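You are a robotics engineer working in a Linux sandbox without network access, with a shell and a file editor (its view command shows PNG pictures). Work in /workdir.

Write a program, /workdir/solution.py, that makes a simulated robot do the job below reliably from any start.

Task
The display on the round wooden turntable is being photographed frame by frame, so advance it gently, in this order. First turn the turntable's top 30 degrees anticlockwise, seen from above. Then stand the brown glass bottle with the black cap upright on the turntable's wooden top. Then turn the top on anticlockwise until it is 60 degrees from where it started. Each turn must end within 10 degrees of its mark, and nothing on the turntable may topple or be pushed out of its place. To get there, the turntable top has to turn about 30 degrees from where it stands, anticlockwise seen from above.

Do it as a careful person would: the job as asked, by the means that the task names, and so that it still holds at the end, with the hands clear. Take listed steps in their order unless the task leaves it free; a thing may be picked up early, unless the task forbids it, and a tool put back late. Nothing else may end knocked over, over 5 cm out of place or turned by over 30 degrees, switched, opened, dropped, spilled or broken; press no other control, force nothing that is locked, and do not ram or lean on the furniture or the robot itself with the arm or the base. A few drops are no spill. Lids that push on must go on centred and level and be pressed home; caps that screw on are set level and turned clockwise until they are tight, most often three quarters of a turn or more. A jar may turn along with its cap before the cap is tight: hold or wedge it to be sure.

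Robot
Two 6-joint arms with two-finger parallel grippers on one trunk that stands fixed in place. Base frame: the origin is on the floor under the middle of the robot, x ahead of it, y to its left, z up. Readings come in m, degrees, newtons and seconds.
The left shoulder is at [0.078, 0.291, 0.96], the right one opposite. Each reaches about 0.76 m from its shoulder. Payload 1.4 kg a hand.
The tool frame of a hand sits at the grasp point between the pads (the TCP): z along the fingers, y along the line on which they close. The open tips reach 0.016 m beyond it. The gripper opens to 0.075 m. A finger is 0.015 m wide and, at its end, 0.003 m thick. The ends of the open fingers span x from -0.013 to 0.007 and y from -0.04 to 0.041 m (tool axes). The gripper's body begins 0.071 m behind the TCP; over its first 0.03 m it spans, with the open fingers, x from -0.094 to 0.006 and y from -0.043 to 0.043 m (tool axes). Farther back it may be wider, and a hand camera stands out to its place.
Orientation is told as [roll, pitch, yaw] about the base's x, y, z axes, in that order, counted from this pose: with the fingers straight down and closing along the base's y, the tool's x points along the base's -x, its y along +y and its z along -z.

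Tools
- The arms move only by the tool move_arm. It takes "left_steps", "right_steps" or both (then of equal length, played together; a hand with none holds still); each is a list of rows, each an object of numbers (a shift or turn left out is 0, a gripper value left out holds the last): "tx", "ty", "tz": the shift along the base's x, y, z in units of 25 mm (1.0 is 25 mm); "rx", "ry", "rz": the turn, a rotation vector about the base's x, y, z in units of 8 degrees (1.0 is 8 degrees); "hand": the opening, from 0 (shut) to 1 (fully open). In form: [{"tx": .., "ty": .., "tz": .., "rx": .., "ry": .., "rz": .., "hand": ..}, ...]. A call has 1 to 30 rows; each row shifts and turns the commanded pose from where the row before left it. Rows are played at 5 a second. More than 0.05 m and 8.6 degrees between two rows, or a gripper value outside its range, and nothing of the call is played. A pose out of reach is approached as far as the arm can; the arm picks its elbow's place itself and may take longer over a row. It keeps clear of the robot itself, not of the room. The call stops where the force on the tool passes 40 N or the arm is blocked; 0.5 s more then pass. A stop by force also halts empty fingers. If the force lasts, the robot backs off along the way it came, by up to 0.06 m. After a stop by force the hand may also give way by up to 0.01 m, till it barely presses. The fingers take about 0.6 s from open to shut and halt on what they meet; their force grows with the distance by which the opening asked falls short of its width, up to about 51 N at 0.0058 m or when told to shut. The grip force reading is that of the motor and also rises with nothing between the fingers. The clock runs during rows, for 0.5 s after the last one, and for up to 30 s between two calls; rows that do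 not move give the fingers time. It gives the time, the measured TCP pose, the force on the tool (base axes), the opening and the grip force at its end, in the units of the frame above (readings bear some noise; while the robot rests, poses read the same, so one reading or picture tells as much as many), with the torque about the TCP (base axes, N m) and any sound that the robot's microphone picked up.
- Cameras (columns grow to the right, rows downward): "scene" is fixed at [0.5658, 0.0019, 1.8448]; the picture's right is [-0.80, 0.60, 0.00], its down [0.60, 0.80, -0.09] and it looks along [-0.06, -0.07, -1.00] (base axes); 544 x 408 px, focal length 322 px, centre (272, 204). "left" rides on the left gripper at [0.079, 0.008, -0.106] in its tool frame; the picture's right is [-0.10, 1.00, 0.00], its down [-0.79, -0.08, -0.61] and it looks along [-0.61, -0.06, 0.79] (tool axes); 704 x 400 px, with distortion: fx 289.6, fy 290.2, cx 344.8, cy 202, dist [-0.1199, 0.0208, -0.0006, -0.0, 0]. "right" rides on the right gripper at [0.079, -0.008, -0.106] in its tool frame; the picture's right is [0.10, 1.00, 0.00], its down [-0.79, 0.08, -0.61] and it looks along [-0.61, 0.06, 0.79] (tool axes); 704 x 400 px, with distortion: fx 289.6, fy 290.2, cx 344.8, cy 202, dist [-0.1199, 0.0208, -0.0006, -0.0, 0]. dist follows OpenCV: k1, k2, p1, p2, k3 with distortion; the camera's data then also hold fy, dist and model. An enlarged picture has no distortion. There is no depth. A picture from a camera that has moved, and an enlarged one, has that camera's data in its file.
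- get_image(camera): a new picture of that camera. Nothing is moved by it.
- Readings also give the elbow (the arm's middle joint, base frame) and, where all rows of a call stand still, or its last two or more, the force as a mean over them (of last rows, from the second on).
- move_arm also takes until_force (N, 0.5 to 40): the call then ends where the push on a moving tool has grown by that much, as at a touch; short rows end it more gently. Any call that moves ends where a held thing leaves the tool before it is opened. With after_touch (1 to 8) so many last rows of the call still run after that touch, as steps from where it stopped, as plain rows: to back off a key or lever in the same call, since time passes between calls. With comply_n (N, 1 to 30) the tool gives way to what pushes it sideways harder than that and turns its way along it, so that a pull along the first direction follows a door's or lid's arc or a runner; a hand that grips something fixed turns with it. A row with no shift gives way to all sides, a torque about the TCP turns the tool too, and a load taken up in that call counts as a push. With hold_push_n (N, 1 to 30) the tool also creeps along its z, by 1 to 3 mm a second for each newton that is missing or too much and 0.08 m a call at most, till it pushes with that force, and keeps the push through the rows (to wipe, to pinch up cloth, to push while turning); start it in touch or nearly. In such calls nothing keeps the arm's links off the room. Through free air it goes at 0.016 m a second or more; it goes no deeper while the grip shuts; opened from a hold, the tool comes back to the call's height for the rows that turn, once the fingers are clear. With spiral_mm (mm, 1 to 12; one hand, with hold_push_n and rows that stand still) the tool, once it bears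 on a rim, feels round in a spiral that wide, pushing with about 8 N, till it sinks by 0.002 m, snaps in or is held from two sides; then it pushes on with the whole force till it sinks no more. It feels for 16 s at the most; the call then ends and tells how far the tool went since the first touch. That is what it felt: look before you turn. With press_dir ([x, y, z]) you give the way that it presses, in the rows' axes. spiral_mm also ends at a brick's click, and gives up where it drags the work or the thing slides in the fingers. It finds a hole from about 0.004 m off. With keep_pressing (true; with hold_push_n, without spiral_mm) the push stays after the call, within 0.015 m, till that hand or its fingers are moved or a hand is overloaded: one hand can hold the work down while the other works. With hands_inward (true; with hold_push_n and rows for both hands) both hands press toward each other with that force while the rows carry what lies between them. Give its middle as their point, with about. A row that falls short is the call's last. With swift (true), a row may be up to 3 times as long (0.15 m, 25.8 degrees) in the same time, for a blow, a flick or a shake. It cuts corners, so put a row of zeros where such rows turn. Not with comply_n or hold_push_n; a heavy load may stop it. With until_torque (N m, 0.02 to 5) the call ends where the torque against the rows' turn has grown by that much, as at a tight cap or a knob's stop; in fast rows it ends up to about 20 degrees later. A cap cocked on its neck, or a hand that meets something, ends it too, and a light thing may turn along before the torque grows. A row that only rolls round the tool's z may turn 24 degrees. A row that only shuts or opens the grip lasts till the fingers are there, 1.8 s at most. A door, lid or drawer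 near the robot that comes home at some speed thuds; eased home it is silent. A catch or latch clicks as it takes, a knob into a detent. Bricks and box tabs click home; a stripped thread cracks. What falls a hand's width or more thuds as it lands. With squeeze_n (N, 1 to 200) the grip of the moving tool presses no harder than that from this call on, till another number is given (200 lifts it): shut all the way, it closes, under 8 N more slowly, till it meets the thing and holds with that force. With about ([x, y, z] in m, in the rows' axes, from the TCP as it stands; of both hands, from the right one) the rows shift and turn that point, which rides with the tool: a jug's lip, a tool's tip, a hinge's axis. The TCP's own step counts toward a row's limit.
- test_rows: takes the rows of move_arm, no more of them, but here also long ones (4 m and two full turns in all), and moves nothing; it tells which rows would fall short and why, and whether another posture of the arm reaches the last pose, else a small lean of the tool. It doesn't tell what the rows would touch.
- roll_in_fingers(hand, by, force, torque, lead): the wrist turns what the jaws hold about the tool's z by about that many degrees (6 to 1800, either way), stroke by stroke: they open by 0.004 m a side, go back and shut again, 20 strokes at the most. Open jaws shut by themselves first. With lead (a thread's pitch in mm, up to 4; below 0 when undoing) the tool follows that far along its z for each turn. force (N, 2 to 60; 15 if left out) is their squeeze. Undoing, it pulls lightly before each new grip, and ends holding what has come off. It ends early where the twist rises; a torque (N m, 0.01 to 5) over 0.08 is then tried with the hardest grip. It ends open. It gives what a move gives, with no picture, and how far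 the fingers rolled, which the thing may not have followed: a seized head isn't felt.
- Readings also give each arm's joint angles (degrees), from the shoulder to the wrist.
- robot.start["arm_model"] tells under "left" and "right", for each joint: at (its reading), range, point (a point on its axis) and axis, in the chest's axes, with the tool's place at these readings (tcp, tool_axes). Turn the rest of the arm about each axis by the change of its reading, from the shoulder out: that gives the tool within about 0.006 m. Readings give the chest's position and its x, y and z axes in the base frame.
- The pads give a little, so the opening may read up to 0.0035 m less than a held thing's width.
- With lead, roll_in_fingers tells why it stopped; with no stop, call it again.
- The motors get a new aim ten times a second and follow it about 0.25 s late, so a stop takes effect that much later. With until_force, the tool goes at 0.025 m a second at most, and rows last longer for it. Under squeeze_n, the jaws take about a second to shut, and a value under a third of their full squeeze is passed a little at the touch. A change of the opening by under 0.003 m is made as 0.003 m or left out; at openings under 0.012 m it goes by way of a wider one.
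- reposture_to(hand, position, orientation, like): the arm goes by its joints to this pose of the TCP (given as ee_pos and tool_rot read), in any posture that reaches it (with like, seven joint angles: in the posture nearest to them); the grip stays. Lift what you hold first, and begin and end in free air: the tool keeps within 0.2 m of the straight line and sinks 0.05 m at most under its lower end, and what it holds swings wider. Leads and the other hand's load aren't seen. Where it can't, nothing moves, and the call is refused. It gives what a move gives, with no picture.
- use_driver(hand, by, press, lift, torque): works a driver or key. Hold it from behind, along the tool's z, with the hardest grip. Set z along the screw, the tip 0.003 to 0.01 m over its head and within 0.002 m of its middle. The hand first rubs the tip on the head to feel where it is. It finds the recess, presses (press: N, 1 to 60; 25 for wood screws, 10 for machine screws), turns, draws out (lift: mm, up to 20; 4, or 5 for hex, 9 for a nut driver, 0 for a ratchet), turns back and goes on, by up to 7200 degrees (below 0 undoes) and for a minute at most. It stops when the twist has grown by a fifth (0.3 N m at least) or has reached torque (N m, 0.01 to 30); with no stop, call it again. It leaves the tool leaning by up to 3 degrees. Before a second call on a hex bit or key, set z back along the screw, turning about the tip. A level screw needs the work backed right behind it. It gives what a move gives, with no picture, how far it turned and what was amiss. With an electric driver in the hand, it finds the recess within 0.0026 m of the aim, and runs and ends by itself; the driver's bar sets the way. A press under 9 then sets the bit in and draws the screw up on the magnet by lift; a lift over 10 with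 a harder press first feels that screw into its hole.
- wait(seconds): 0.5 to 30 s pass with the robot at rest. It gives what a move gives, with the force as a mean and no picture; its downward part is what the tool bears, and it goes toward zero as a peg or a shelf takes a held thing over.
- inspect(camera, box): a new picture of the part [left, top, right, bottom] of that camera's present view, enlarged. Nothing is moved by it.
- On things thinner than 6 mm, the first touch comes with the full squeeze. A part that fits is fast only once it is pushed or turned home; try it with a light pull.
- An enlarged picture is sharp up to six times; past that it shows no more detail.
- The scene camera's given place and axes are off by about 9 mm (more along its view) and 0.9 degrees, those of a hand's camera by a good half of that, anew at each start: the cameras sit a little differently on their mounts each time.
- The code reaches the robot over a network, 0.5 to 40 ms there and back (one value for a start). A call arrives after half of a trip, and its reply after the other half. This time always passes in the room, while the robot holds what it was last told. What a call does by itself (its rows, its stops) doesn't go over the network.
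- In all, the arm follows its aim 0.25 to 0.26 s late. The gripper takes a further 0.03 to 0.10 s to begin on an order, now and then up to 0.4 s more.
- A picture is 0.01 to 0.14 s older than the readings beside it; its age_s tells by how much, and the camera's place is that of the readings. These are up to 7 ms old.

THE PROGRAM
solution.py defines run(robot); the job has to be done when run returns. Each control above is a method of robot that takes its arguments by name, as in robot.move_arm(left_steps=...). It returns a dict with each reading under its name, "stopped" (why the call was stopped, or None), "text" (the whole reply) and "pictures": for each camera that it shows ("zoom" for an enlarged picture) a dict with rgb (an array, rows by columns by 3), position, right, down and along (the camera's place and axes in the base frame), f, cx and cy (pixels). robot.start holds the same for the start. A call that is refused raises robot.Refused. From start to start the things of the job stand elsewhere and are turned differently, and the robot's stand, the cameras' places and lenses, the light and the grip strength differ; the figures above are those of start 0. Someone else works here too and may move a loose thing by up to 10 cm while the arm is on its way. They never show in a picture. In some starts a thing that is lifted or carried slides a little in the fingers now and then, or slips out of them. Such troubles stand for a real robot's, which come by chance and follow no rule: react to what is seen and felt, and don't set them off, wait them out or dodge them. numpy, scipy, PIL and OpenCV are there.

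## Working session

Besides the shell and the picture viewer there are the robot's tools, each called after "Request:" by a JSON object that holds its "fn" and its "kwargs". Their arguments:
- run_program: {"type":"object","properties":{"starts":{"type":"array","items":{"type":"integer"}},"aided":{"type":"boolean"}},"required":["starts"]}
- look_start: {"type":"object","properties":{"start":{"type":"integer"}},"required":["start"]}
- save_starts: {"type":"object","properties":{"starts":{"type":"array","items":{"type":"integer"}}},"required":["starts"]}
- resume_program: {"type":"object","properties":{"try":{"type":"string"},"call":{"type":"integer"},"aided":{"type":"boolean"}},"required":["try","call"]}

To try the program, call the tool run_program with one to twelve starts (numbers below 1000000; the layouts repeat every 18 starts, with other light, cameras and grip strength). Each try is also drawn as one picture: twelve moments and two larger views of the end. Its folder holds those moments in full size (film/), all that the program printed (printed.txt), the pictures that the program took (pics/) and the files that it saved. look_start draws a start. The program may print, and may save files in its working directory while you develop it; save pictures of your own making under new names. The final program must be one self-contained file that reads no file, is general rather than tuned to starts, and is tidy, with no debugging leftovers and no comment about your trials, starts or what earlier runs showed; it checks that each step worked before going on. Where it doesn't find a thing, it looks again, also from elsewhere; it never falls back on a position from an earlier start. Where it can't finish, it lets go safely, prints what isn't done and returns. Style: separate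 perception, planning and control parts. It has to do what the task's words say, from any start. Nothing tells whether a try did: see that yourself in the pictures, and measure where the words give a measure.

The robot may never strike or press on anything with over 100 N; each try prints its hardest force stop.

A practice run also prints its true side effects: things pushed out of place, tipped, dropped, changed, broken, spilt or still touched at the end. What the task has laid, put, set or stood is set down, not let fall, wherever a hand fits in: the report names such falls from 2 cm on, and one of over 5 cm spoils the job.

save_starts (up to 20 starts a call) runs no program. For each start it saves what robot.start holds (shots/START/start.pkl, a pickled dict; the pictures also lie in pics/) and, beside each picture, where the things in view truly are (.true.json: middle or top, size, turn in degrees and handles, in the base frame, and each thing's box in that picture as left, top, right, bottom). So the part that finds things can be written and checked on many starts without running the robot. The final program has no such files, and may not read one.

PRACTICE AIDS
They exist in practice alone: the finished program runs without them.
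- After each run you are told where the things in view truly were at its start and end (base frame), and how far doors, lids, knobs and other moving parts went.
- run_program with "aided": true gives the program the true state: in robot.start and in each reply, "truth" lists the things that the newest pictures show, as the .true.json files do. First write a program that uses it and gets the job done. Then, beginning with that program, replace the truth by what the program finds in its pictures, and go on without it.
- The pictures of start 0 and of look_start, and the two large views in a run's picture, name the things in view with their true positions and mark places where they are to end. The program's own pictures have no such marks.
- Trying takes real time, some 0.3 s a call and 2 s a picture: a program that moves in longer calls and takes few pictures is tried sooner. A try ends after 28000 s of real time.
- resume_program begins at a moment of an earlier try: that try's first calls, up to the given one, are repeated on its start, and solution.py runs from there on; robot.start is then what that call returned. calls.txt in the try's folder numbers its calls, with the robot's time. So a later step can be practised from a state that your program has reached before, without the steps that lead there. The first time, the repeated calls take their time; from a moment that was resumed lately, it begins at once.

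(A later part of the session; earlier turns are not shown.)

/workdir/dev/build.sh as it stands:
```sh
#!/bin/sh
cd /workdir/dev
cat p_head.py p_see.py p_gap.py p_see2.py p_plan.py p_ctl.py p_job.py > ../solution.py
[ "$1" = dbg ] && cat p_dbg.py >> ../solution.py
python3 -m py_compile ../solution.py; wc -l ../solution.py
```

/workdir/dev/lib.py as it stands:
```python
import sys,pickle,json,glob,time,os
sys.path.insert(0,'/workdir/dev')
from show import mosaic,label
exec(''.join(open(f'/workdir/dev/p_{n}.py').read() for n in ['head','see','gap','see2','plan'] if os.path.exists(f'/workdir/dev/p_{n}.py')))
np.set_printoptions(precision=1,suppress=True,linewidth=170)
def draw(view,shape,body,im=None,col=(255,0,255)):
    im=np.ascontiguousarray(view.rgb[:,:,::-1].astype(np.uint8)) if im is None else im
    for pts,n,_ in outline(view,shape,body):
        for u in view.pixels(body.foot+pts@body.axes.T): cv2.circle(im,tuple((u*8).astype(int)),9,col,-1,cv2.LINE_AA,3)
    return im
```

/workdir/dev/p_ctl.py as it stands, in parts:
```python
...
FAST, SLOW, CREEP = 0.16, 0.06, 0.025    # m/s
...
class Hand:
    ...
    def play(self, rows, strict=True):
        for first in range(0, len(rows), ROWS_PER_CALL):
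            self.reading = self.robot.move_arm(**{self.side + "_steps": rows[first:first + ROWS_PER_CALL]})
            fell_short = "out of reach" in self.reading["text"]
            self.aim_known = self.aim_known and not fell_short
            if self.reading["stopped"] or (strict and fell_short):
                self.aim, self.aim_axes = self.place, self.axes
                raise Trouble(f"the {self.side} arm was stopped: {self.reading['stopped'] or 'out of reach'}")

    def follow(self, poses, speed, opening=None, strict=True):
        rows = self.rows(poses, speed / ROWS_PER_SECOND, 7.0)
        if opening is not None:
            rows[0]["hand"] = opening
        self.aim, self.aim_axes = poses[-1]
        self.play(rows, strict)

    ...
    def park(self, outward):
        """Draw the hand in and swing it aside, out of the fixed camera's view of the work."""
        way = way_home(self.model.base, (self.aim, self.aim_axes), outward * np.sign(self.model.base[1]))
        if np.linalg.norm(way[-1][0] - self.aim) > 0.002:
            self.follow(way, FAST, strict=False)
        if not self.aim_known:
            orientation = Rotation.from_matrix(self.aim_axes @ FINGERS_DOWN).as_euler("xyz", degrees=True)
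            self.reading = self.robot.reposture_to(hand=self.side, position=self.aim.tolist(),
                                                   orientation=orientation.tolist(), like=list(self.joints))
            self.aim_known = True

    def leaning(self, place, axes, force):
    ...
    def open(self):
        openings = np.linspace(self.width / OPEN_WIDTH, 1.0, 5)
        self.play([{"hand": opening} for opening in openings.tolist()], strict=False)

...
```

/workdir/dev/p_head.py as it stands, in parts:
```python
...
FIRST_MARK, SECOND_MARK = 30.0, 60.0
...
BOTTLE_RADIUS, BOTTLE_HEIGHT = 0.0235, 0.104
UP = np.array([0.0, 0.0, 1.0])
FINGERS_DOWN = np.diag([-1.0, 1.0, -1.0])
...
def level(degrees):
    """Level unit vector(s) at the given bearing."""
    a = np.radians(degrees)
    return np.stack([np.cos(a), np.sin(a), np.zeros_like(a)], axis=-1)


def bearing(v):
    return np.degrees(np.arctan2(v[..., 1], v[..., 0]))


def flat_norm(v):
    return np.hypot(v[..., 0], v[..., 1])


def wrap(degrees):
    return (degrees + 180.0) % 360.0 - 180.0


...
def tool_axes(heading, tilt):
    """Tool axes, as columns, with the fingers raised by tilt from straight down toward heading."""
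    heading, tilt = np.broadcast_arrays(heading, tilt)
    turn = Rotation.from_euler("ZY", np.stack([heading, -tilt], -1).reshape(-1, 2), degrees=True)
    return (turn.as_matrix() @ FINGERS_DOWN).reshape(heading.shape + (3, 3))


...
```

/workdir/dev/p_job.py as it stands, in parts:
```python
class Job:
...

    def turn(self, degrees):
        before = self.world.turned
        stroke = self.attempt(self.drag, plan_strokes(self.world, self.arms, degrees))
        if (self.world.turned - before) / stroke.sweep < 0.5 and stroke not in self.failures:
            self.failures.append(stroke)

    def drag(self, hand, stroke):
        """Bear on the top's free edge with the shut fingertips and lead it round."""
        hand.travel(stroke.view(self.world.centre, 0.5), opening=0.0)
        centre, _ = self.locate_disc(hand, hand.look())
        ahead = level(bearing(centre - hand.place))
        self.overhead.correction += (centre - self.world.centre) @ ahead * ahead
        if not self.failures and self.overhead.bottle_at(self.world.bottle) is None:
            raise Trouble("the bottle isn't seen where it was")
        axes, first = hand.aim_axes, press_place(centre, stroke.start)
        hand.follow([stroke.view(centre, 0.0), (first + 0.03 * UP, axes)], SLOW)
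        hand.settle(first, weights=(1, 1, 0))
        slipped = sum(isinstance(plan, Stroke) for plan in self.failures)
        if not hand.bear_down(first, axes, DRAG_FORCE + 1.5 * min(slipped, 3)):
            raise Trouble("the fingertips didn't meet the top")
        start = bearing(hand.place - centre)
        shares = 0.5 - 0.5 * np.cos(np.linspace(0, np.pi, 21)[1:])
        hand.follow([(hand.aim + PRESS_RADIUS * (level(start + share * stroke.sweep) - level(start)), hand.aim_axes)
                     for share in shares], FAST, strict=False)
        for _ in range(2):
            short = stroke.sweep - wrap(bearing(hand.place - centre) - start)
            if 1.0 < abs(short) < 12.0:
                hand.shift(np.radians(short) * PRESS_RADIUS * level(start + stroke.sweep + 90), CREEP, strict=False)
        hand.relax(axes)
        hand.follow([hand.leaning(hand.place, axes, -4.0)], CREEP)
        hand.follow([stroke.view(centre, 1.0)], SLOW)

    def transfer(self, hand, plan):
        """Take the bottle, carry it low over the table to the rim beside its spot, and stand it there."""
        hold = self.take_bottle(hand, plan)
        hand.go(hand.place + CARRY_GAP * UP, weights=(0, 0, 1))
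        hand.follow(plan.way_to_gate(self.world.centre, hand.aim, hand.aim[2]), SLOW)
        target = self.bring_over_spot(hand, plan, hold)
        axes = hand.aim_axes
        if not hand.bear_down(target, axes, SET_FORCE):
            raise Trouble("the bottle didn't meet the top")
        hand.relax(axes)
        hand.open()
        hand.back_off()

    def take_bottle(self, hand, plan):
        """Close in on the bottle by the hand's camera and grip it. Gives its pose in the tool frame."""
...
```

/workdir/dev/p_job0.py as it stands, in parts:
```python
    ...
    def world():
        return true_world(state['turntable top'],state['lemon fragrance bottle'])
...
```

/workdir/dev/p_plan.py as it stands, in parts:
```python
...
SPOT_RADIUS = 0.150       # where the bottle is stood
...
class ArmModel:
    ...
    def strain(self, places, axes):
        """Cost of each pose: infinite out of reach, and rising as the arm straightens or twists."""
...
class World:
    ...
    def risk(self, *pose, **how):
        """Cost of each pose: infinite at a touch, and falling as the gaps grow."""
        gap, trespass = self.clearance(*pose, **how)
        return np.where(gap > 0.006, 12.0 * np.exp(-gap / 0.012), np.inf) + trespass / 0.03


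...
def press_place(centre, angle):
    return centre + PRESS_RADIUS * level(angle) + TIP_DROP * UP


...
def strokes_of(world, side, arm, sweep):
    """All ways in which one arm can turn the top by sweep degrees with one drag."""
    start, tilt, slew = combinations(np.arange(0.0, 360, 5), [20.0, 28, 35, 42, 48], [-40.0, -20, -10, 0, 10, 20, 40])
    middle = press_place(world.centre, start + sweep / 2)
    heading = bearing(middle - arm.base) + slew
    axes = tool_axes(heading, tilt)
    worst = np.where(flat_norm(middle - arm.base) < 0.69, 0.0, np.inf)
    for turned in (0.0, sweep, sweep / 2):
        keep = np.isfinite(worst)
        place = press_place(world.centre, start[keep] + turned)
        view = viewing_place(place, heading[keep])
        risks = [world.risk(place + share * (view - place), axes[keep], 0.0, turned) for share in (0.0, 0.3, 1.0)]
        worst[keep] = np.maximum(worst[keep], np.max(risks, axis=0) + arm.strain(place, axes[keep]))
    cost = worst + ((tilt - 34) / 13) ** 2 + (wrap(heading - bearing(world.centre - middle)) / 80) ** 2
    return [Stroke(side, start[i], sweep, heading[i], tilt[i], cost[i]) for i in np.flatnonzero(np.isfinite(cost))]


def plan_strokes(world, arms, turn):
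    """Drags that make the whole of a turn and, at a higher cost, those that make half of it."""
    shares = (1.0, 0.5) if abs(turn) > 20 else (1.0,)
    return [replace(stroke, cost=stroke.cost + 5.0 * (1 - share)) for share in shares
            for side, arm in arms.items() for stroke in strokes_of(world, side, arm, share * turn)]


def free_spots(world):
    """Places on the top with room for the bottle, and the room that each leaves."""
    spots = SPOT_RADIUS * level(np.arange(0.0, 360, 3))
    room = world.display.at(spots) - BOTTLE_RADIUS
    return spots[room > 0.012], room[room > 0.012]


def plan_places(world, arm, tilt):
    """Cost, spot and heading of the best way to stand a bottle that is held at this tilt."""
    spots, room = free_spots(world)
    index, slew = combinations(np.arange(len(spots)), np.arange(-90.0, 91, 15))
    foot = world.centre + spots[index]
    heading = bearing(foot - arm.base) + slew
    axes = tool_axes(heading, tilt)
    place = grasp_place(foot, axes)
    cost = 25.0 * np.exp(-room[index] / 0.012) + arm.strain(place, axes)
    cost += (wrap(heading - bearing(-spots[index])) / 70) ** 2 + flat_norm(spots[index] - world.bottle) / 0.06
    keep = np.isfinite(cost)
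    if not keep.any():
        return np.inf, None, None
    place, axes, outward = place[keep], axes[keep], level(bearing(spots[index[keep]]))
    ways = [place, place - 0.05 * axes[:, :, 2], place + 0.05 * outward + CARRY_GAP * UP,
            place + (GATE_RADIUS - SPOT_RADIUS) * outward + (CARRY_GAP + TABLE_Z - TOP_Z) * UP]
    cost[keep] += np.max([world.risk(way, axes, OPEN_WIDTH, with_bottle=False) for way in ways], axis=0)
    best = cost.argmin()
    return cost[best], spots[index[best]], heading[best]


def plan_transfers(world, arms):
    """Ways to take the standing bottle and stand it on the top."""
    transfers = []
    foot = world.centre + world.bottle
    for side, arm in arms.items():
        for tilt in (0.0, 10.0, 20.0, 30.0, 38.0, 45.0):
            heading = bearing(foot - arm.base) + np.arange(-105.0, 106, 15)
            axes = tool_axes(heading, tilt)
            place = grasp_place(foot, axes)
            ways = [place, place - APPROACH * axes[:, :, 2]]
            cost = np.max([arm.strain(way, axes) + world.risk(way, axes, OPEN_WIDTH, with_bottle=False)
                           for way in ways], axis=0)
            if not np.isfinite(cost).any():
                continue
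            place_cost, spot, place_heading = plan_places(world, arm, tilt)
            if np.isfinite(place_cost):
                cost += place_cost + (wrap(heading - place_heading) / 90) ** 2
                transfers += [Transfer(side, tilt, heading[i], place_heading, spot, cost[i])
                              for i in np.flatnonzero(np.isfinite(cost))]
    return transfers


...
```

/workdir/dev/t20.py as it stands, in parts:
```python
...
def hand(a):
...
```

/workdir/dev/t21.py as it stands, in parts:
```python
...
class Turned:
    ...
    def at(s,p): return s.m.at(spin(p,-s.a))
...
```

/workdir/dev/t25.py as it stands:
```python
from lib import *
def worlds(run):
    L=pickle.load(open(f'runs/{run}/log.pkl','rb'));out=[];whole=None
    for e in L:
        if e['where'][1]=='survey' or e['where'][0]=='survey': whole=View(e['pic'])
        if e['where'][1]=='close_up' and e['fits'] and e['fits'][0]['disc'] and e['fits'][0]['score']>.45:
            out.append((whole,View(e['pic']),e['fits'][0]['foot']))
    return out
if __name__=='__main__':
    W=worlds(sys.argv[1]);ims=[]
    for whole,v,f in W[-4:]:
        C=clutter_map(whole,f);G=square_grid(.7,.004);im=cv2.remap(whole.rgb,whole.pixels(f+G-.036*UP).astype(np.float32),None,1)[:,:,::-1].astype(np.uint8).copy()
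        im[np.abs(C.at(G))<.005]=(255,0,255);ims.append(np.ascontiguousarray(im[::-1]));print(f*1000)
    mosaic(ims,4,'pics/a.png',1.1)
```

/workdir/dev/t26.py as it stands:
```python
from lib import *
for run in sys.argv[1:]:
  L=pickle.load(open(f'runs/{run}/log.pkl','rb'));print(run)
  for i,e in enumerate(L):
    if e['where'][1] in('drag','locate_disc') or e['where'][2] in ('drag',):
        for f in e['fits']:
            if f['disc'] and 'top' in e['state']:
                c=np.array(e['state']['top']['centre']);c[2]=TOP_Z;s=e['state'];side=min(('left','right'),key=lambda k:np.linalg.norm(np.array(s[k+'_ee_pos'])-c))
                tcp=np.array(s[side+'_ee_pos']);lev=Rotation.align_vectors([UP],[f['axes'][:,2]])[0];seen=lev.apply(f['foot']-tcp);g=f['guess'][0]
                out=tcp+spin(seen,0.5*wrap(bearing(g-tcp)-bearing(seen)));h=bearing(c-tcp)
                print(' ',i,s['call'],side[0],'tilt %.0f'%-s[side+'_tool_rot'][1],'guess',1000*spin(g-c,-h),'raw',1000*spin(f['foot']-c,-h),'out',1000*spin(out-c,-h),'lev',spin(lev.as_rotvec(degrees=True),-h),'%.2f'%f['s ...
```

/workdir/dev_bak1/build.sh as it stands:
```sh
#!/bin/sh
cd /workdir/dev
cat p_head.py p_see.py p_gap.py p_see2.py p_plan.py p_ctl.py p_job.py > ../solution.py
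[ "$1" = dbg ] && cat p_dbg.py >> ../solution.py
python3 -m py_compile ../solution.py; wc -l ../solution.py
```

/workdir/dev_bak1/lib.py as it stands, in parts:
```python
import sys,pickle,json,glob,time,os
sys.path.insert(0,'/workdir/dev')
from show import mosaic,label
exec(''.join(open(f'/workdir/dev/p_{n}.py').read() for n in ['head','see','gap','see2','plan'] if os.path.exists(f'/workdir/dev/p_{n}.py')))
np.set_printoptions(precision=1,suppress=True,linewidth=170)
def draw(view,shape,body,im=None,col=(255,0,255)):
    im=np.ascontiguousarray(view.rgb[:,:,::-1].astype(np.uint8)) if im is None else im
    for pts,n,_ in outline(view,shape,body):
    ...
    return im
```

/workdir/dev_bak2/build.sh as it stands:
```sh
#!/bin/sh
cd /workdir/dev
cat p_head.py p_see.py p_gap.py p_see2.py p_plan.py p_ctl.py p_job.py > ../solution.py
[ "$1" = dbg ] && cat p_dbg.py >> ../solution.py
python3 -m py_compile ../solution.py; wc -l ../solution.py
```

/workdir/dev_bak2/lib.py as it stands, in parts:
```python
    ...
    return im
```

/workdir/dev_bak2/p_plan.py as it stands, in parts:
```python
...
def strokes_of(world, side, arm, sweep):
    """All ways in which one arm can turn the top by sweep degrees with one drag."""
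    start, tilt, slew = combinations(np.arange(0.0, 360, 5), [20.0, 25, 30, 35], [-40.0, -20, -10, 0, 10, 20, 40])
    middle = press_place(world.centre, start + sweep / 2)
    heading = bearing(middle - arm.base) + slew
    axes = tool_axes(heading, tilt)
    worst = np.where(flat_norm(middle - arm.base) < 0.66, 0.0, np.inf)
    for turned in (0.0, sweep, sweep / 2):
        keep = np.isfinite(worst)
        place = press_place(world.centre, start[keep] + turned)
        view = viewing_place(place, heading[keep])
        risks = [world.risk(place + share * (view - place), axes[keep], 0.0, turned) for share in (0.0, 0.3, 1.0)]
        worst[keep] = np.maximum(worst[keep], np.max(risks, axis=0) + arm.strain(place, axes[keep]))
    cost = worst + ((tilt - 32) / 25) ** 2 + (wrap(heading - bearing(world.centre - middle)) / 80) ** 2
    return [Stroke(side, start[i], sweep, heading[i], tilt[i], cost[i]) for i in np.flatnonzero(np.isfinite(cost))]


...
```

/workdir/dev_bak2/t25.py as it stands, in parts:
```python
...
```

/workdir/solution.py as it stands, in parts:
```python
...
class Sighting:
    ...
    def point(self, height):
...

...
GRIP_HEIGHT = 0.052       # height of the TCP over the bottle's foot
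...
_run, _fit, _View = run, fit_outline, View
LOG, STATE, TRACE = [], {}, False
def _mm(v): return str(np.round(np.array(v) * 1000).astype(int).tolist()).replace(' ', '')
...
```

View /workdir/pics/a.png

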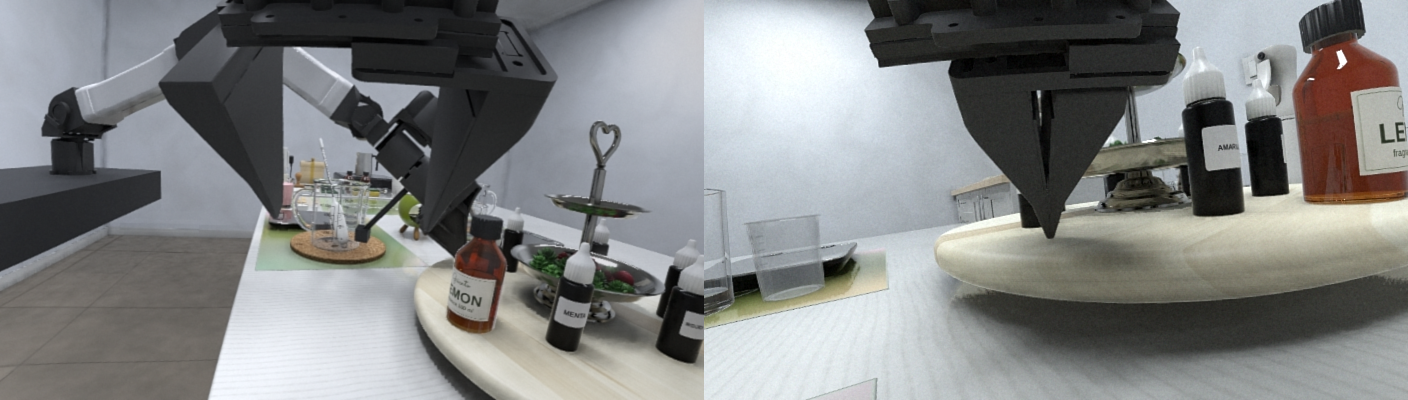

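```bash
cd /workdir; cat > dev/ed.py <<'E'
def sub(p,*pairs):
    p='/workdir/dev/'+p;s=open(p).read()
    for a,b in pairs:
        assert s.count(a)==1,(p,a,s.count(a));s=s.replace(a,b)
    open(p,'w').write(s)
E
cd dev; python3 - <<'E'
from ed import sub
sub('p_plan.py',("((tilt - 34) / 13) ** 2","((tilt - 32) / 25) ** 2"),("[20.0, 28, 35, 42, 48], [-40.0","[20.0, 25, 30, 35], [-40.0"),
("arm.base) < 0.69","arm.base) < 0.67"),("[38, 4]","[28, 4]"),
("    shares = (1.0, 0.5) if abs(turn) > 20 else (1.0,)\n","    shares = (1.0, 0.5) if abs(turn) > 14 else (1.0,)\n"),
('''def free_spots(world):
    """Places on the top with room for the bottle, and the room that each leaves."""
    spots = SPOT_RADIUS * level(np.arange(0.0, 360, 3))
    room = world.display.at(spots) - BOTTLE_RADIUS
    return spots[room > 0.012], room[room > 0.012]


def plan_places(world, arm, tilt):
    """Cost, spot and heading of the best way to stand a bottle that is held at this tilt."""
    spots, room = free_spots(world)
''','''def onward_costs(world, arms, spots):
    """For each spot, the cost of the easiest drag for the second turn with the bottle standing there."""
    sweep = SECOND_MARK - world.turned
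    strokes = [stroke for side, arm in arms.items() for stroke in strokes_of(world, side, arm, sweep)]
    if not strokes:
        return np.zeros(len(spots))
    start, heading, tilt, cost = np.array([(s.start, s.heading, s.tilt, s.cost) for s in strokes]).T
    axes = tool_axes(heading, tilt)
    risks = [[replace(world, bottle=spot).risk(press_place(world.centre, start + turned), axes, 0.0, turned)
              for turned in (0.0, sweep)] for spot in spots]
    return np.minimum((cost + np.max(risks, axis=1)).min(1), 20.0)


def free_spots(world, arms):
    """Places on the top with room for the bottle, and the cost of using each."""
    spots = SPOT_RADIUS * level(np.arange(0.0, 360, 3))
    room = world.display.at(spots) - BOTTLE_RADIUS
    spots, room = spots[room > 0.012], room[room > 0.012]
    carrying = flat_norm(spots - world.bottle) / 0.06
    return spots, 25.0 * np.exp(-room / 0.012) + carrying + 0.7 * onward_costs(world, arms, spots)


def plan_places(world, arm, tilt, spots, spot_costs):
    """Cost, spot and heading of the best way to stand a bottle that is held at this tilt."""
'''),
('''    cost = 25.0 * np.exp(-room[index] / 0.012) + arm.strain(place, axes)
    cost += (wrap(heading - bearing(-spots[index])) / 70) ** 2 + flat_norm(spots[index] - world.bottle) / 0.06
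''','''    cost = spot_costs[index] + arm.strain(place, axes) + (wrap(heading - bearing(-spots[index])) / 70) ** 2
'''),
("    foot = world.centre + world.bottle\n    for side","    foot = world.centre + world.bottle\n    spots, spot_costs = free_spots(world, arms)\n    for side"),
("plan_places(world, arm, tilt)\n            if","plan_places(world, arm, tilt, spots, spot_costs)\n            if"))
sub('p_ctl.py',
('''            self.aim_known = self.aim_known and not fell_short
''','''            self.aim_known = self.aim_known and not (fell_short or self.reading["stopped"])
'''),
('''            orientation = Rotation.from_matrix(self.aim_axes @ FINGERS_DOWN).as_euler("xyz", degrees=True)
            self.reading = self.robot.reposture_to(hand=self.side, position=self.aim.tolist(),
                                                   orientation=orientation.tolist(), like=list(self.joints))
            self.aim_known = True
''','''            self.aim, self.aim_axes, self.aim_known = self.place, self.axes, True
            self.follow(way[-1:], FAST, strict=False)
'''))
sub('p_job.py',("(first + 0.03 * UP, axes)","(first + 0.038 * UP, axes)"))
E
cd ..; python3 dev/t21.py | cut -c1-200; echo; DX=0.015 python3 dev/t21.py | grep -E '^(4|5|8|9|13|16) '| cut -c1-230
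```

```text
0 | r205+30 t35 c1.0 e75 g35 | Tr t45 h27>10 @177 c7.8 e88 room46 g[47 26] | r220+30 t35 c2.6 e57 g27 3s
1 | r215+30 t35 c1.5 e102 g36 | Tr t10 h16>32 @132 c13.2 e122 room46 g[26  8] | r190+30 t35 c1.2 e121 g35 4s
2 | r205+30 t35 c1.0 e75 g35 | Tr t45 h35>10 @177 c7.1 e88 room46 g[47 26] | r220+30 t35 c2.6 e57 g27 3s
3 | r205+30 t35 c1.1 e70 g35 | Tr t45 h39>15 @177 c7.8 e79 room46 g[47 24] | l120+30 t35 c2.3 e60 g28 3s
4 | r195+30 t35 c2.2 e60 g23 | Tr t45 h42>42 @222 c11.5 e61 room31 g[47 26] | r180+30 t35 c1.5 e67 g29 2s
5 | l145+30 t35 c4.6 e46 g26 | Tr t45 h29>30 @231 c13.6 e55 room42 g[47 19] | r180+30 t35 c2.6 e54 g30 2s
6 | r205+30 t35 c1.1 e70 g35 | Tr t45 h34>15 @177 c9.6 e79 room46 g[47 24] | l120+30 t35 c2.3 e60 g28 3s
7 | r215+30 t35 c0.9 e86 g35 | Tr t45 h15>-3 @180 c5.4 e100 room43 g[47 28] | r225+30 t35 c1.4 e75 g35 4s
8 | r195+30 t35 c2.2 e60 g23 | Tr t45 h37>42 @222 c11.0 e61 room31 g[47 26] | r180+30 t35 c1.5 e66 g29 2s
9 | r195+30 t35 c2.2 e60 g23 | Tr t45 h47>43 @219 c12.9 e63 room27 g[47 29] | r180+30 t35 c1.5 e66 g29 2s
10 | r205+30 t35 c0.9 e77 g35 | Tr t38 h35>6 @177 c7.5 e85 room46 g[63 28] | r220+30 t35 c2.3 e58 g23 3s
11 | r205+30 t35 c0.8 e94 g35 | Tr t45 h41>13 @177 c6.2 e103 room46 g[47 25] | r225+30 t35 c1.4 e75 g35 4s
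12 | r205+30 t35 c1.0 e75 g35 | Tr t45 h33>10 @177 c8.8 e88 room46 g[47 26] | r220+30 t35 c2.5 e57 g27 3s
13 | r195+30 t35 c3.0 e53 g22 | Tr t45 h44>33 @216 c12.6 e64 room25 g[47 26] | r180+30 t35 c2.6 e54 g30 2s
14 | r205+30 t35 c0.8 e94 g35 | Tr t38 h43>12 @180 c7.2 e96 room43 g[60 23] | r225+30 t35 c1.4 e75 g35 5s
15 | r205+30 t35 c1.0 e75 g35 | Tr t45 h27>10 @177 c8.1 e88 room46 g[47 26] | r220+30 t35 c2.5 e57 g27 3s
16 | r195+30 t35 c2.2 e60 g23 | Tr t45 h41>42 @222 c12.1 e61 room31 g[47 26] | r180+30 t35 c1.5 e66 g29 2s
17 | r205+30 t35 c0.8 e95 g35 | Tr t38 h33>8 @177 c6.2 e101 room46 g[63 27] | r225+30 t35 c1.2 e76 g34 4s

4 | r195+30 t35 c3.3 e51 g23 | Tr t45 h41>28 @216 c13.0 e64 room25 g[47 22] | r180+30 t35 c2.0 e59 g29 1s
5 | r200+15 t35 c6.6 e50 g25 | r200+15 t35 c5.5 e50 g19 | Tr t45 h28>32 @219 c17.8 e55 room27 g[47 21] | r185+30 t35 c4.3 e49 g23 2s
8 | r195+30 t35 c3.4 e51 g23 | Tr t45 h36>28 @216 c12.6 e64 room25 g[47 22] | r180+30 t35 c2.0 e59 g29 1s
9 | r195+30 t35 c3.4 e51 g23 | Tr t45 h45>28 @216 c13.8 e64 room25 g[47 22] | r180+30 t35 c2.0 e59 g29 1s
13 | r190+30 t35 c5.1 e47 g19 | Tr t45 h42>33 @216 c15.3 e57 room25 g[47 26] | r185+30 t35 c5.1 e49 g22 1s
16 | r195+30 t35 c3.3 e51 g23 | Tr t45 h40>28 @216 c12.9 e64 room25 g[47 22] | r180+30 t35 c2.0 e59 g29 2s
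```

```bash
cd /workdir; dev/build.sh dbg
```

```text
1229 ../solution.py
```

Request:
{"fn": "run_program", "kwargs": {"starts": [112,5,13,109], "aided": true}}

```text
start 112: the program ran to its end; ended at 141 s after 79 calls; force stops 0; side effects: none; picture: runs/025_start112/film.png
truly, at the start (base frame, m): turntable top middle [0.762, -0.069, 0.767], turned to 155.0 degrees (shut 0.0, open 360.0); lemon fragrance bottle middle [0.458, 0.057, 0.79], turned -28.0 degrees; wooden turntable top [0.762, -0.069, 0.776], turned -25.0 degrees; fragrance bottle cap middle [0.458, 0.057, 0.836], turned -28.0 degrees; probe cover middle [0.509, 0.349, 0.942], turned 170.0 degrees; number four scale tare button middle [0.439, -0.373, 0.761], slid to -0.0 (shut 0.0, open 0.001); candle wick middle [0.523, 0.26, 0.805], turned 112.0 degrees; dropper cap middle [0.664, -0.06, 0.855], turned -67.0 degrees; glass measuring jug middle [0.518, 0.263, 0.811], turned -14.0 degrees; number two thermometer middle [0.528, 0.287, 0.852], turned 170.0 degrees; dye bottle middle [0.664, -0.06, 0.82], turned -67.0 degrees; number four scale power button middle [0.439, -0.438, 0.761], slid to -0.0 (shut 0.0, open 0.001); number four scale middle [0.507, -0.405, 0.75], turned -90.0 degrees; number two cork trivet middle [0.546, 0.271, 0.745], turned -80.0 degrees; dropper cap middle [0.725, -0.15, 0.855], turned -39.0 degrees; number two scale power button middle [0.428, 0.419, 0.761], slid to -0.0 (shut 0.0, open 0.001)
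truly, at the end (base frame, m): turntable top middle [0.762, -0.069, 0.767], turned to 216.3 degrees (shut 0.0, open 360.0); lemon fragrance bottle middle [0.713, -0.215, 0.826], turned 2.0 degrees; wooden turntable top [0.762, -0.069, 0.776], turned 36.0 degrees; number two scale tare button middle [0.43, 0.484, 0.761], slid to -0.0 (shut 0.0, open 0.001); checked cloth middle [0.269, -0.565, 0.682], its own corners [[0.352, -0.698, 0.587], [0.344, -0.422, 0.589], [0.249, -0.444, 0.552], [0.264, -0.696, 0.557]], 24% lying open; probe cover middle [0.509, 0.349, 0.942], turned 170.0 degrees; number two scale power button middle [0.428, 0.419, 0.761], slid to -0.0 (shut 0.0, open 0.001); number four scale power button middle [0.439, -0.438, 0.761], slid to -0.0 (shut 0.0, open 0.001); rose candle middle [0.435, 0.655, 0.786], turned -155.0 degrees; number four scale tare button middle [0.439, -0.373, 0.761], slid to -0.0 (shut 0.0, open 0.001); number four thermometer middle [0.545, -0.614, 0.851], turned -38.0 degrees; number two scale middle [0.497, 0.449, 0.75], turned -92.0 degrees; glass measuring jug middle [0.51, -0.611, 0.811], turned 54.0 degrees; number four scale middle [0.507, -0.405, 0.75], turned -90.0 degrees
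truly, parts that move: turntable top turns from 0 (shut) to 360 (open) degrees: 155 at the start, 155 to 216.8 on the way, 216.3 at the end; number four scale tare button slides from 0 (shut) to 1 (open) mm: -0 at the start, -0 to -0 on the way, -0 at the end; number four scale power button slides from 0 (shut) to 1 (open) mm: -0 at the start, -0 to -0 on the way, -0 at the end; number two scale power button slides from 0 (shut) to 1 (open) mm: -0 at the start, -0 to -0 on the way, -0 at the end; number two scale tare button slides from 0 (shut) to 1 (open) mm: -0 at the start, -0 to -0 on the way, -0 at the end; spray trigger turns from 0 (shut) to 22 (open) degrees: -0 at the start, -0 to -0 on the way, -0 at the end
  c6 surv 0.0 155.0 [-304,117,-36] [-304,126,23]0 e105 f5
   right 190.0 30.0 6.4 35.0 4.8
  c14 bear True [1,4,-1]
  c22 surv 32.0 187.1 [-304,117,-36] [-304,126,23]0 e60 f12
   right 45.0 41.1 42.6 -138 15.2
  c52 bear True [1,0,-5]
  c59 surv 32.5 187.4 [-112,-107,0] [-114,-104,59]0 e52 f13
   right 180.0 27.5 29.6 35.0 2.2
  c70 bear True [2,2,-1]
  c79 surv 61.0 216.3 [-48,-147,0] [-49,-146,59]0 e60 f12
Done: the top stands at 61.0 degrees with the bottle on it.

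start 5: the program ran to its end; ended at 138 s after 79 calls; force stops 0; side effects: none; picture: runs/025_start5/film.png
truly, at the start (base frame, m): turntable top middle [0.762, -0.019, 0.767], turned to 155.0 degrees (shut 0.0, open 360.0); lemon fragrance bottle middle [0.467, -0.072, 0.79], turned 74.0 degrees; wooden turntable top [0.762, -0.019, 0.776], turned -25.0 degrees; fragrance bottle cap middle [0.467, -0.072, 0.836], turned 74.0 degrees; probe cover middle [0.509, 0.399, 0.942], turned 170.0 degrees; candle wick middle [0.523, 0.31, 0.805], turned 112.0 degrees; glass measuring jug middle [0.518, 0.313, 0.811], turned -14.0 degrees; number two thermometer middle [0.528, 0.337, 0.852], turned 170.0 degrees; number four scale tare button middle [0.439, -0.323, 0.761], slid to -0.0 (shut 0.0, open 0.001); number two cork trivet middle [0.546, 0.321, 0.745], turned -80.0 degrees; number two scale power button middle [0.428, 0.469, 0.761], slid to -0.0 (shut 0.0, open 0.001); number four scale power button middle [0.439, -0.388, 0.761], slid to -0.0 (shut 0.0, open 0.001); number four scale middle [0.507, -0.355, 0.75], turned -90.0 degrees; laminated work mat middle [0.542, 0.42, 0.74], turned -90.0 degrees; dropper cap middle [0.664, -0.01, 0.855], turned -67.0 degrees; dropper cap middle [0.709, 0.084, 0.855], turned -130.0 degrees
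truly, at the end (base frame, m): turntable top middle [0.762, -0.019, 0.767], turned to 218.2 degrees (shut 0.0, open 360.0); lemon fragrance bottle middle [0.639, -0.111, 0.826], turned 84.0 degrees; checked cloth middle [0.269, -0.515, 0.682], its own corners [[0.352, -0.648, 0.587], [0.344, -0.372, 0.589], [0.249, -0.394, 0.552], [0.264, -0.646, 0.557]], 24% lying open; number four scale power button middle [0.439, -0.388, 0.761], slid to -0.0 (shut 0.0, open 0.001); number four scale tare button middle [0.439, -0.323, 0.761], slid to -0.0 (shut 0.0, open 0.001); number four thermometer middle [0.545, -0.564, 0.851], turned -38.0 degrees; glass measuring jug middle [0.51, -0.561, 0.811], turned 54.0 degrees; candle wick middle [0.515, -0.552, 0.798], turned 123.0 degrees; number two scale middle [0.497, 0.499, 0.75], turned -92.0 degrees
truly, parts that move: turntable top turns from 0 (shut) to 360 (open) degrees: 155 at the start, 154.7 to 218.8 on the way, 218.2 at the end; number four scale tare button slides from 0 (shut) to 1 (open) mm: -0 at the start, -0 to -0 on the way, -0 at the end; number two scale power button slides from 0 (shut) to 1 (open) mm: -0 at the start, -0 to -0 on the way, -0 at the end; number four scale power button slides from 0 (shut) to 1 (open) mm: -0 at the start, -0 to -0 on the way, -0 at the end; number two scale tare button slides from 0 (shut) to 1 (open) mm: -0 at the start, -0 to -0 on the way, -0 at the end
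  c7 surv 0.0 155.0 [-293,-52,-36] [-295,-53,23]0 e105 f6
   left 145.0 30.0 -25.0 35.0 3.4
  c15 bear True [5,0,6]
  c25 surv 33.5 188.6 [-293,-52,-36] [-295,-53,23]0 e39 f14
   right 45.0 29.3 10.0 -171 15.4
  c53 bear True [1,0,-4]
  c60 surv 33.5 188.8 [-150,-19,0] [-152,-19,59]0 e52 f15
   left 145.0 26.5 -24.4 35.0 8.2
  c69 bear True [2,2,3]
  c79 surv 63.0 218.2 [-121,-91,0] [-123,-92,59]0 e44 f11
Done: the top stands at 63.0 degrees with the bottle on it.

start 13: the program ran to its end; ended at 139 s after 79 calls; force stops 0; side effects: none; picture: runs/025_start13/film.png
truly, at the start (base frame, m): turntable top middle [0.762, -0.019, 0.767], turned to 155.0 degrees (shut 0.0, open 360.0); lemon fragrance bottle middle [0.411, 0.034, 0.79], turned -157.0 degrees; wooden turntable top [0.762, -0.019, 0.776], turned -25.0 degrees; fragrance bottle cap middle [0.411, 0.034, 0.836], turned -157.0 degrees; candle wick middle [0.523, 0.31, 0.805], turned 112.0 degrees; glass measuring jug middle [0.518, 0.313, 0.811], turned -14.0 degrees; number two thermometer middle [0.528, 0.337, 0.852], turned 170.0 degrees; number four scale tare button middle [0.439, -0.323, 0.761], slid to -0.0 (shut 0.0, open 0.001); number two cork trivet middle [0.546, 0.321, 0.745], turned -80.0 degrees; number two scale power button middle [0.428, 0.469, 0.761], slid to -0.0 (shut 0.0, open 0.001); number four scale power button middle [0.439, -0.388, 0.761], slid to -0.0 (shut 0.0, open 0.001); number four scale middle [0.507, -0.355, 0.75], turned -90.0 degrees; laminated work mat middle [0.542, 0.42, 0.74], turned -90.0 degrees; dropper cap middle [0.664, -0.01, 0.855], turned -67.0 degrees; number two scale middle [0.497, 0.499, 0.75], turned -92.0 degrees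; number two scale tare button middle [0.43, 0.534, 0.761], slid to -0.0 (shut 0.0, open 0.001)
truly, at the end (base frame, m): turntable top middle [0.762, -0.019, 0.767], turned to 214.2 degrees (shut 0.0, open 360.0); lemon fragrance bottle middle [0.694, -0.154, 0.826], turned -138.0 degrees; checked cloth middle [0.269, -0.515, 0.682], its own corners [[0.352, -0.648, 0.587], [0.344, -0.372, 0.589], [0.249, -0.394, 0.552], [0.264, -0.646, 0.557]], 24% lying open; number two scale power button middle [0.428, 0.469, 0.761], slid to -0.0 (shut 0.0, open 0.001); number two scale tare button middle [0.43, 0.534, 0.761], slid to -0.0 (shut 0.0, open 0.001); number four scale power button middle [0.439, -0.388, 0.761], slid to -0.0 (shut 0.0, open 0.001); number four scale tare button middle [0.439, -0.323, 0.761], slid to -0.0 (shut 0.0, open 0.001); number four thermometer middle [0.545, -0.564, 0.851], turned -38.0 degrees; glass measuring jug middle [0.51, -0.561, 0.811], turned 54.0 degrees; rose candle middle [0.435, 0.705, 0.786], turned -155.0 degrees; candle wick middle [0.515, -0.552, 0.798], turned 123.0 degrees; number two scale middle [0.497, 0.499, 0.75], turned -92.0 degrees
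truly, parts that move: turntable top turns from 0 (shut) to 360 (open) degrees: 155 at the start, 154.9 to 214.6 on the way, 214.2 at the end; number four scale tare button slides from 0 (shut) to 1 (open) mm: -0 at the start, -0 to -0 on the way, -0 at the end; number two scale power button slides from 0 (shut) to 1 (open) mm: -0 at the start, -0 to -0 on the way, -0 at the end; number four scale power button slides from 0 (shut) to 1 (open) mm: -0 at the start, -0 to -0 on the way, -0 at the end; number two scale tare button slides from 0 (shut) to 1 (open) mm: -0 at the start, -0 to -0 on the way, -0 at the end; spray trigger turns from 0 (shut) to 22 (open) degrees: -0 at the start, -0 to -0 on the way, -0 at the end
  c7 surv 0.0 155.0 [-349,49,-36] [-351,53,23]0 e104 f4
   right 200.0 30.0 19.2 35.0 2.8
  c16 bear True [2,2,4]
  c24 surv 30.0 185.0 [-348,49,-36] [-351,53,23]0 e48 f12
   right 45.0 44.5 34.6 -144 12.2
  c54 bear True [3,1,-3]
  c61 surv 30.0 185.2 [-122,-86,0] [-125,-85,59]0 e58 f12
   right 180.0 30.0 25.0 35.0 2.9
  c71 bear True [1,3,0]
  c79 surv 59.0 214.2 [-65,-135,0] [-68,-135,59]0 e48 f16
Done: the top stands at 59.0 degrees with the bottle on it.

start 109: the program ran to its end; ended at 122 s after 75 calls; force stops 0; side effects: none; picture: runs/025_start109/film.png
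truly, at the start (base frame, m): turntable top middle [0.455, -0.481, 0.767], turned to 155.0 degrees (shut 0.0, open 360.0); lemon fragrance bottle middle [0.231, -0.344, 0.79], turned -110.0 degrees; spray trigger middle [0.253, -0.669, 0.936], turned to -0.0 degrees (shut 0.0, open 22.0); spray head middle [0.221, -0.686, 0.864], turned 118.0 degrees; plastic beaker middle [0.129, -0.615, 0.772], turned -40.0 degrees; fragrance bottle cap middle [0.231, -0.344, 0.836], turned -110.0 degrees; dropper cap middle [0.371, -0.513, 0.855], turned -84.0 degrees; spray bottle middle [0.216, -0.689, 0.809], turned 118.0 degrees; number four scale middle [0.037, -0.539, 0.75], turned -135.0 degrees; dye bottle middle [0.371, -0.513, 0.82], turned -84.0 degrees; candle glass middle [0.083, -0.677, 0.786], turned -105.0 degrees; number four scale tare button middle [0.012, -0.468, 0.761], slid to -0.0 (shut 0.0, open 0.001); dropper cap middle [0.392, -0.405, 0.855], turned -112.0 degrees; wax leaf middle [0.413, -0.466, 0.815], turned 100.0 degrees; dropper cap middle [0.431, -0.588, 0.855], turned -22.0 degrees; wax succulent middle [0.421, -0.485, 0.817], turned -28.0 degrees
truly, at the end (base frame, m): turntable top middle [0.455, -0.481, 0.767], turned to 214.7 degrees (shut 0.0, open 360.0); lemon fragrance bottle middle [0.345, -0.588, 0.826], turned 153.0 degrees; spray trigger middle [0.253, -0.67, 0.936], turned to -0.0 degrees (shut 0.0, open 22.0); spray head middle [0.221, -0.686, 0.864], turned 117.0 degrees; dropper cap middle [0.357, -0.497, 0.855], turned -52.0 degrees; fragrance bottle cap middle [0.345, -0.588, 0.872], turned 153.0 degrees; dropper cap middle [0.378, -0.395, 0.855], turned -115.0 degrees; dye bottle middle [0.357, -0.497, 0.82], turned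 -52.0 degrees; plastic beaker middle [0.129, -0.615, 0.772], turned -40.0 degrees; dye bottle middle [0.378, -0.395, 0.82], turned -115.0 degrees; wax succulent middle [0.411, -0.454, 0.819], turned -169.0 degrees; wax succulent middle [0.412, -0.481, 0.819], turned -101.0 degrees; spray bottle middle [0.217, -0.688, 0.809], turned 117.0 degrees; number four scale tare button middle [0.012, -0.468, 0.761], slid to -0.0 (shut 0.0, open 0.001); number four scale middle [0.037, -0.539, 0.75], turned -135.0 degrees; wax leaf middle [0.42, -0.51, 0.815], turned 160.0 degrees
truly, parts that move: turntable top turns from 0 (shut) to 360 (open) degrees: 155 at the start, 149.6 to 215 on the way, 214.7 at the end; spray trigger turns from 0 (shut) to 22 (open) degrees: -0 at the start, -0 to -0 on the way, -0 at the end; number four scale tare button slides from 0 (shut) to 1 (open) mm: -0 at the start, -0 to -0 on the way, -0 at the end
  c6 surv 0.0 155.0 [-222,137,-36] [-224,137,23]0 e105 f3
   right 100.0 30.0 -47.7 35.0 1.6
  c15 bear True [7,1,3]
  c23 surv 27.5 182.8 [-222,137,-36] [-224,137,23]0 e105 f12
   right 0.0 10.5 -119.5 -168 15.4
  c51 bear True [-2,-4,-6]
  c58 surv 27.5 182.5 [-146,-30,0] [-150,-32,59]0 e99 f7
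   right 75.0 32.5 -43.2 35.0 1.8
  c66 bear True [7,2,1]
  c75 surv 59.5 214.7 [-107,-104,0] [-110,-107,59]0 e105 f11
Done: the top stands at 59.5 degrees with the bottle on it.
```

View /workdir/runs/025_start109/film.png

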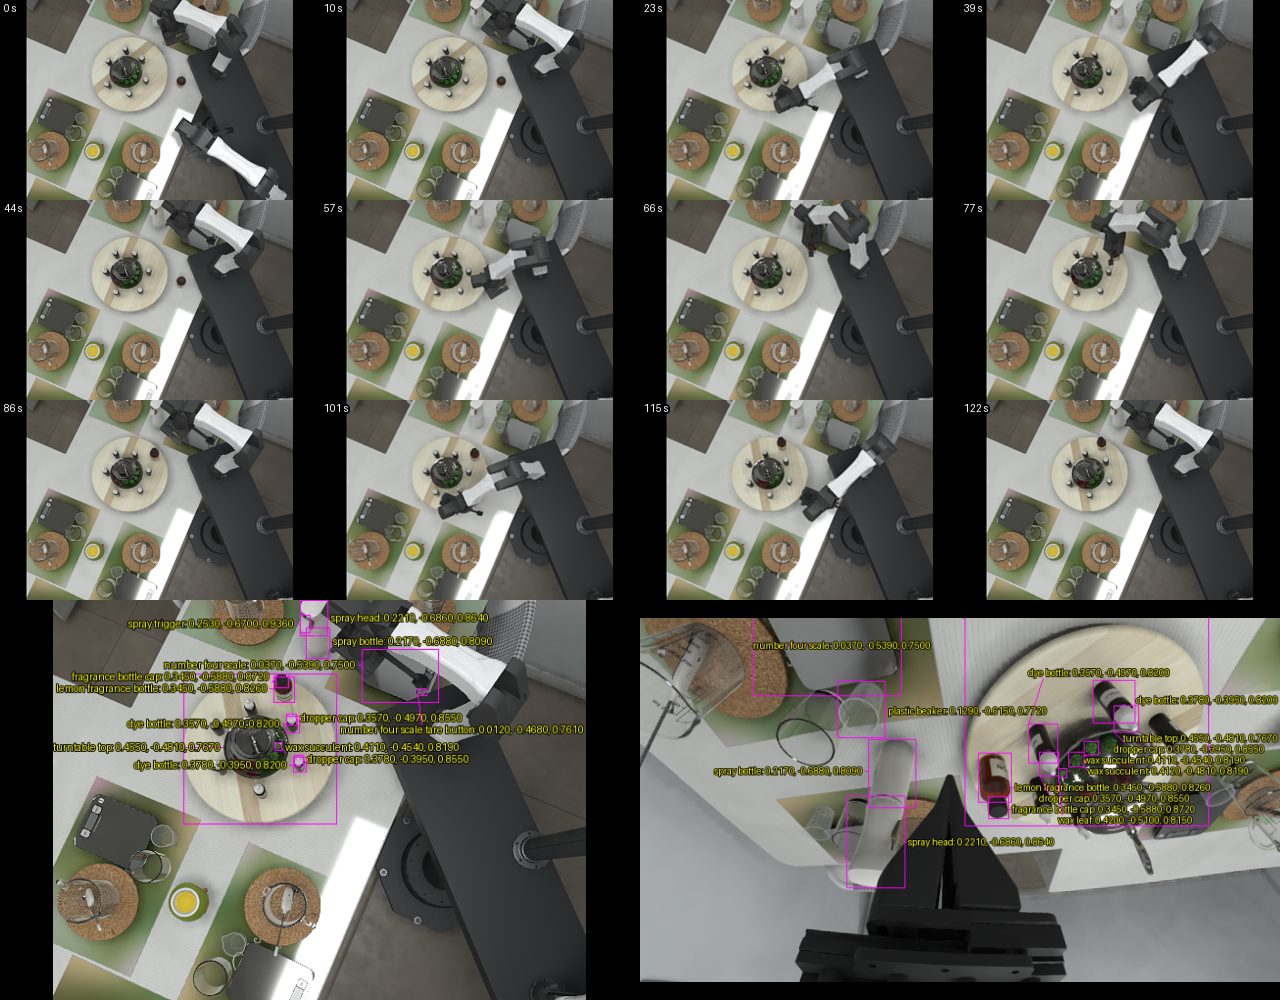

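```bash
cd /workdir; python3 dev/t26.py 025_start109; cat runs/025_start109/holds.txt; python3 dev/t25.py 025_start109
```

```text
025_start109
  4 9 r tilt 35 guess [ -1.2 -24.3   0. ] raw [ 1.1  8.8 19.2] out [ -6.1 -10.7   2.5] lev [-3.2  3.5  0. ] 0.92
  19 61 r tilt 35 guess [ -1.3 -25.    0. ] raw [-1.1  8.8 16. ] out [ -6.2 -11.9   5.3] lev [-4.1  2.4  0. ] 0.87
38 0.0462 [1,-3,-1] -0.6 1.4 0.42 [-224,136,23]0 [-224,132,21]
41 0.0462 [-4,-1,-1] 2.9 1.7 0.44 [-243,-40,41]4 [-258,-57,39]
47 0.0462 [0,-1,-2] -1.1 0.7 0.47 [-161,-31,77]6 [-170,-44,76]
49 0.0462 [1,0,-2] -0.5 0.5 0.46 [-149,-33,80]5 [-157,-46,79]
[ 434.6 -494.3  783.4]
[ 434.6 -494.1  783.5]
[ 434.5 -494.1  783.6]
[ 434.7 -494.2  783. ]
```

View /workdir/pics/a.png

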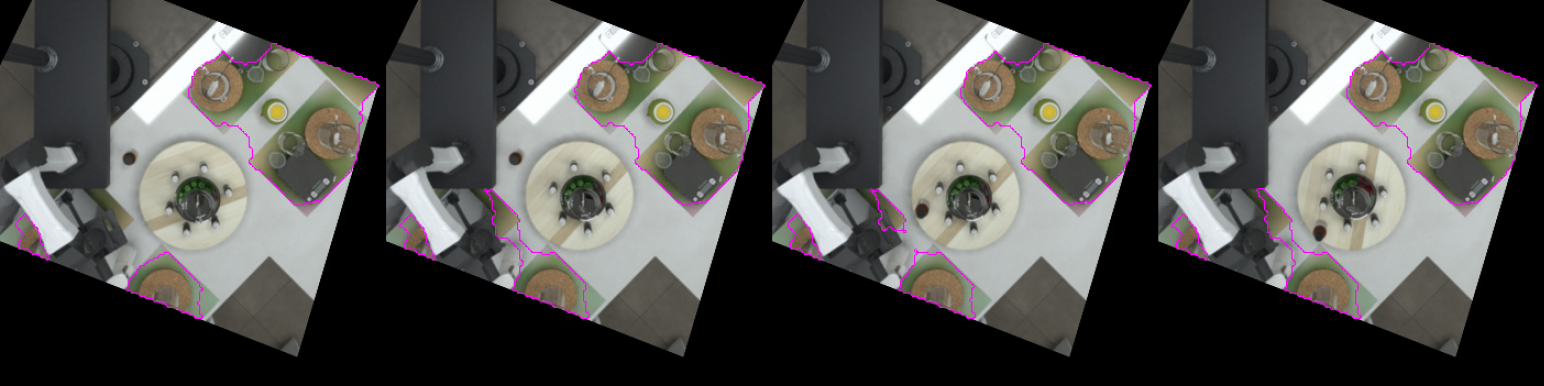

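```bash
cd /workdir/dev; python3 - <<'E'
from ed import sub
sub('p_job.py',
('''    def turn(self, degrees):''','''    def recentre(self, shift):
        """Take the top to stand this far from where it was thought to, as a hand has found."""
        self.overhead.correction += shift * [1, 1, 0]
        self.world.centre += shift * [1, 1, 0]

    def turn(self, degrees):'''),
("self.overhead.correction += (centre - self.world.centre) @ ahead * ahead","self.recentre((centre - self.world.centre) @ ahead * ahead)"),
('''        hold = self.take_bottle(hand, plan)
''','''        hold = self.take_bottle(hand, plan)
        self.recentre(hand.place + hand.axes @ hold.point(GRIP_HEIGHT) - self.world.centre - self.world.bottle)
'''))
E
cd ..; dev/build.sh dbg; sed -i 's/^LOG, STATE, TRACE = \[\], {}, False/LOG, STATE, TRACE = [], {}, True/' solution.py
```

```text
1235 ../solution.py
```

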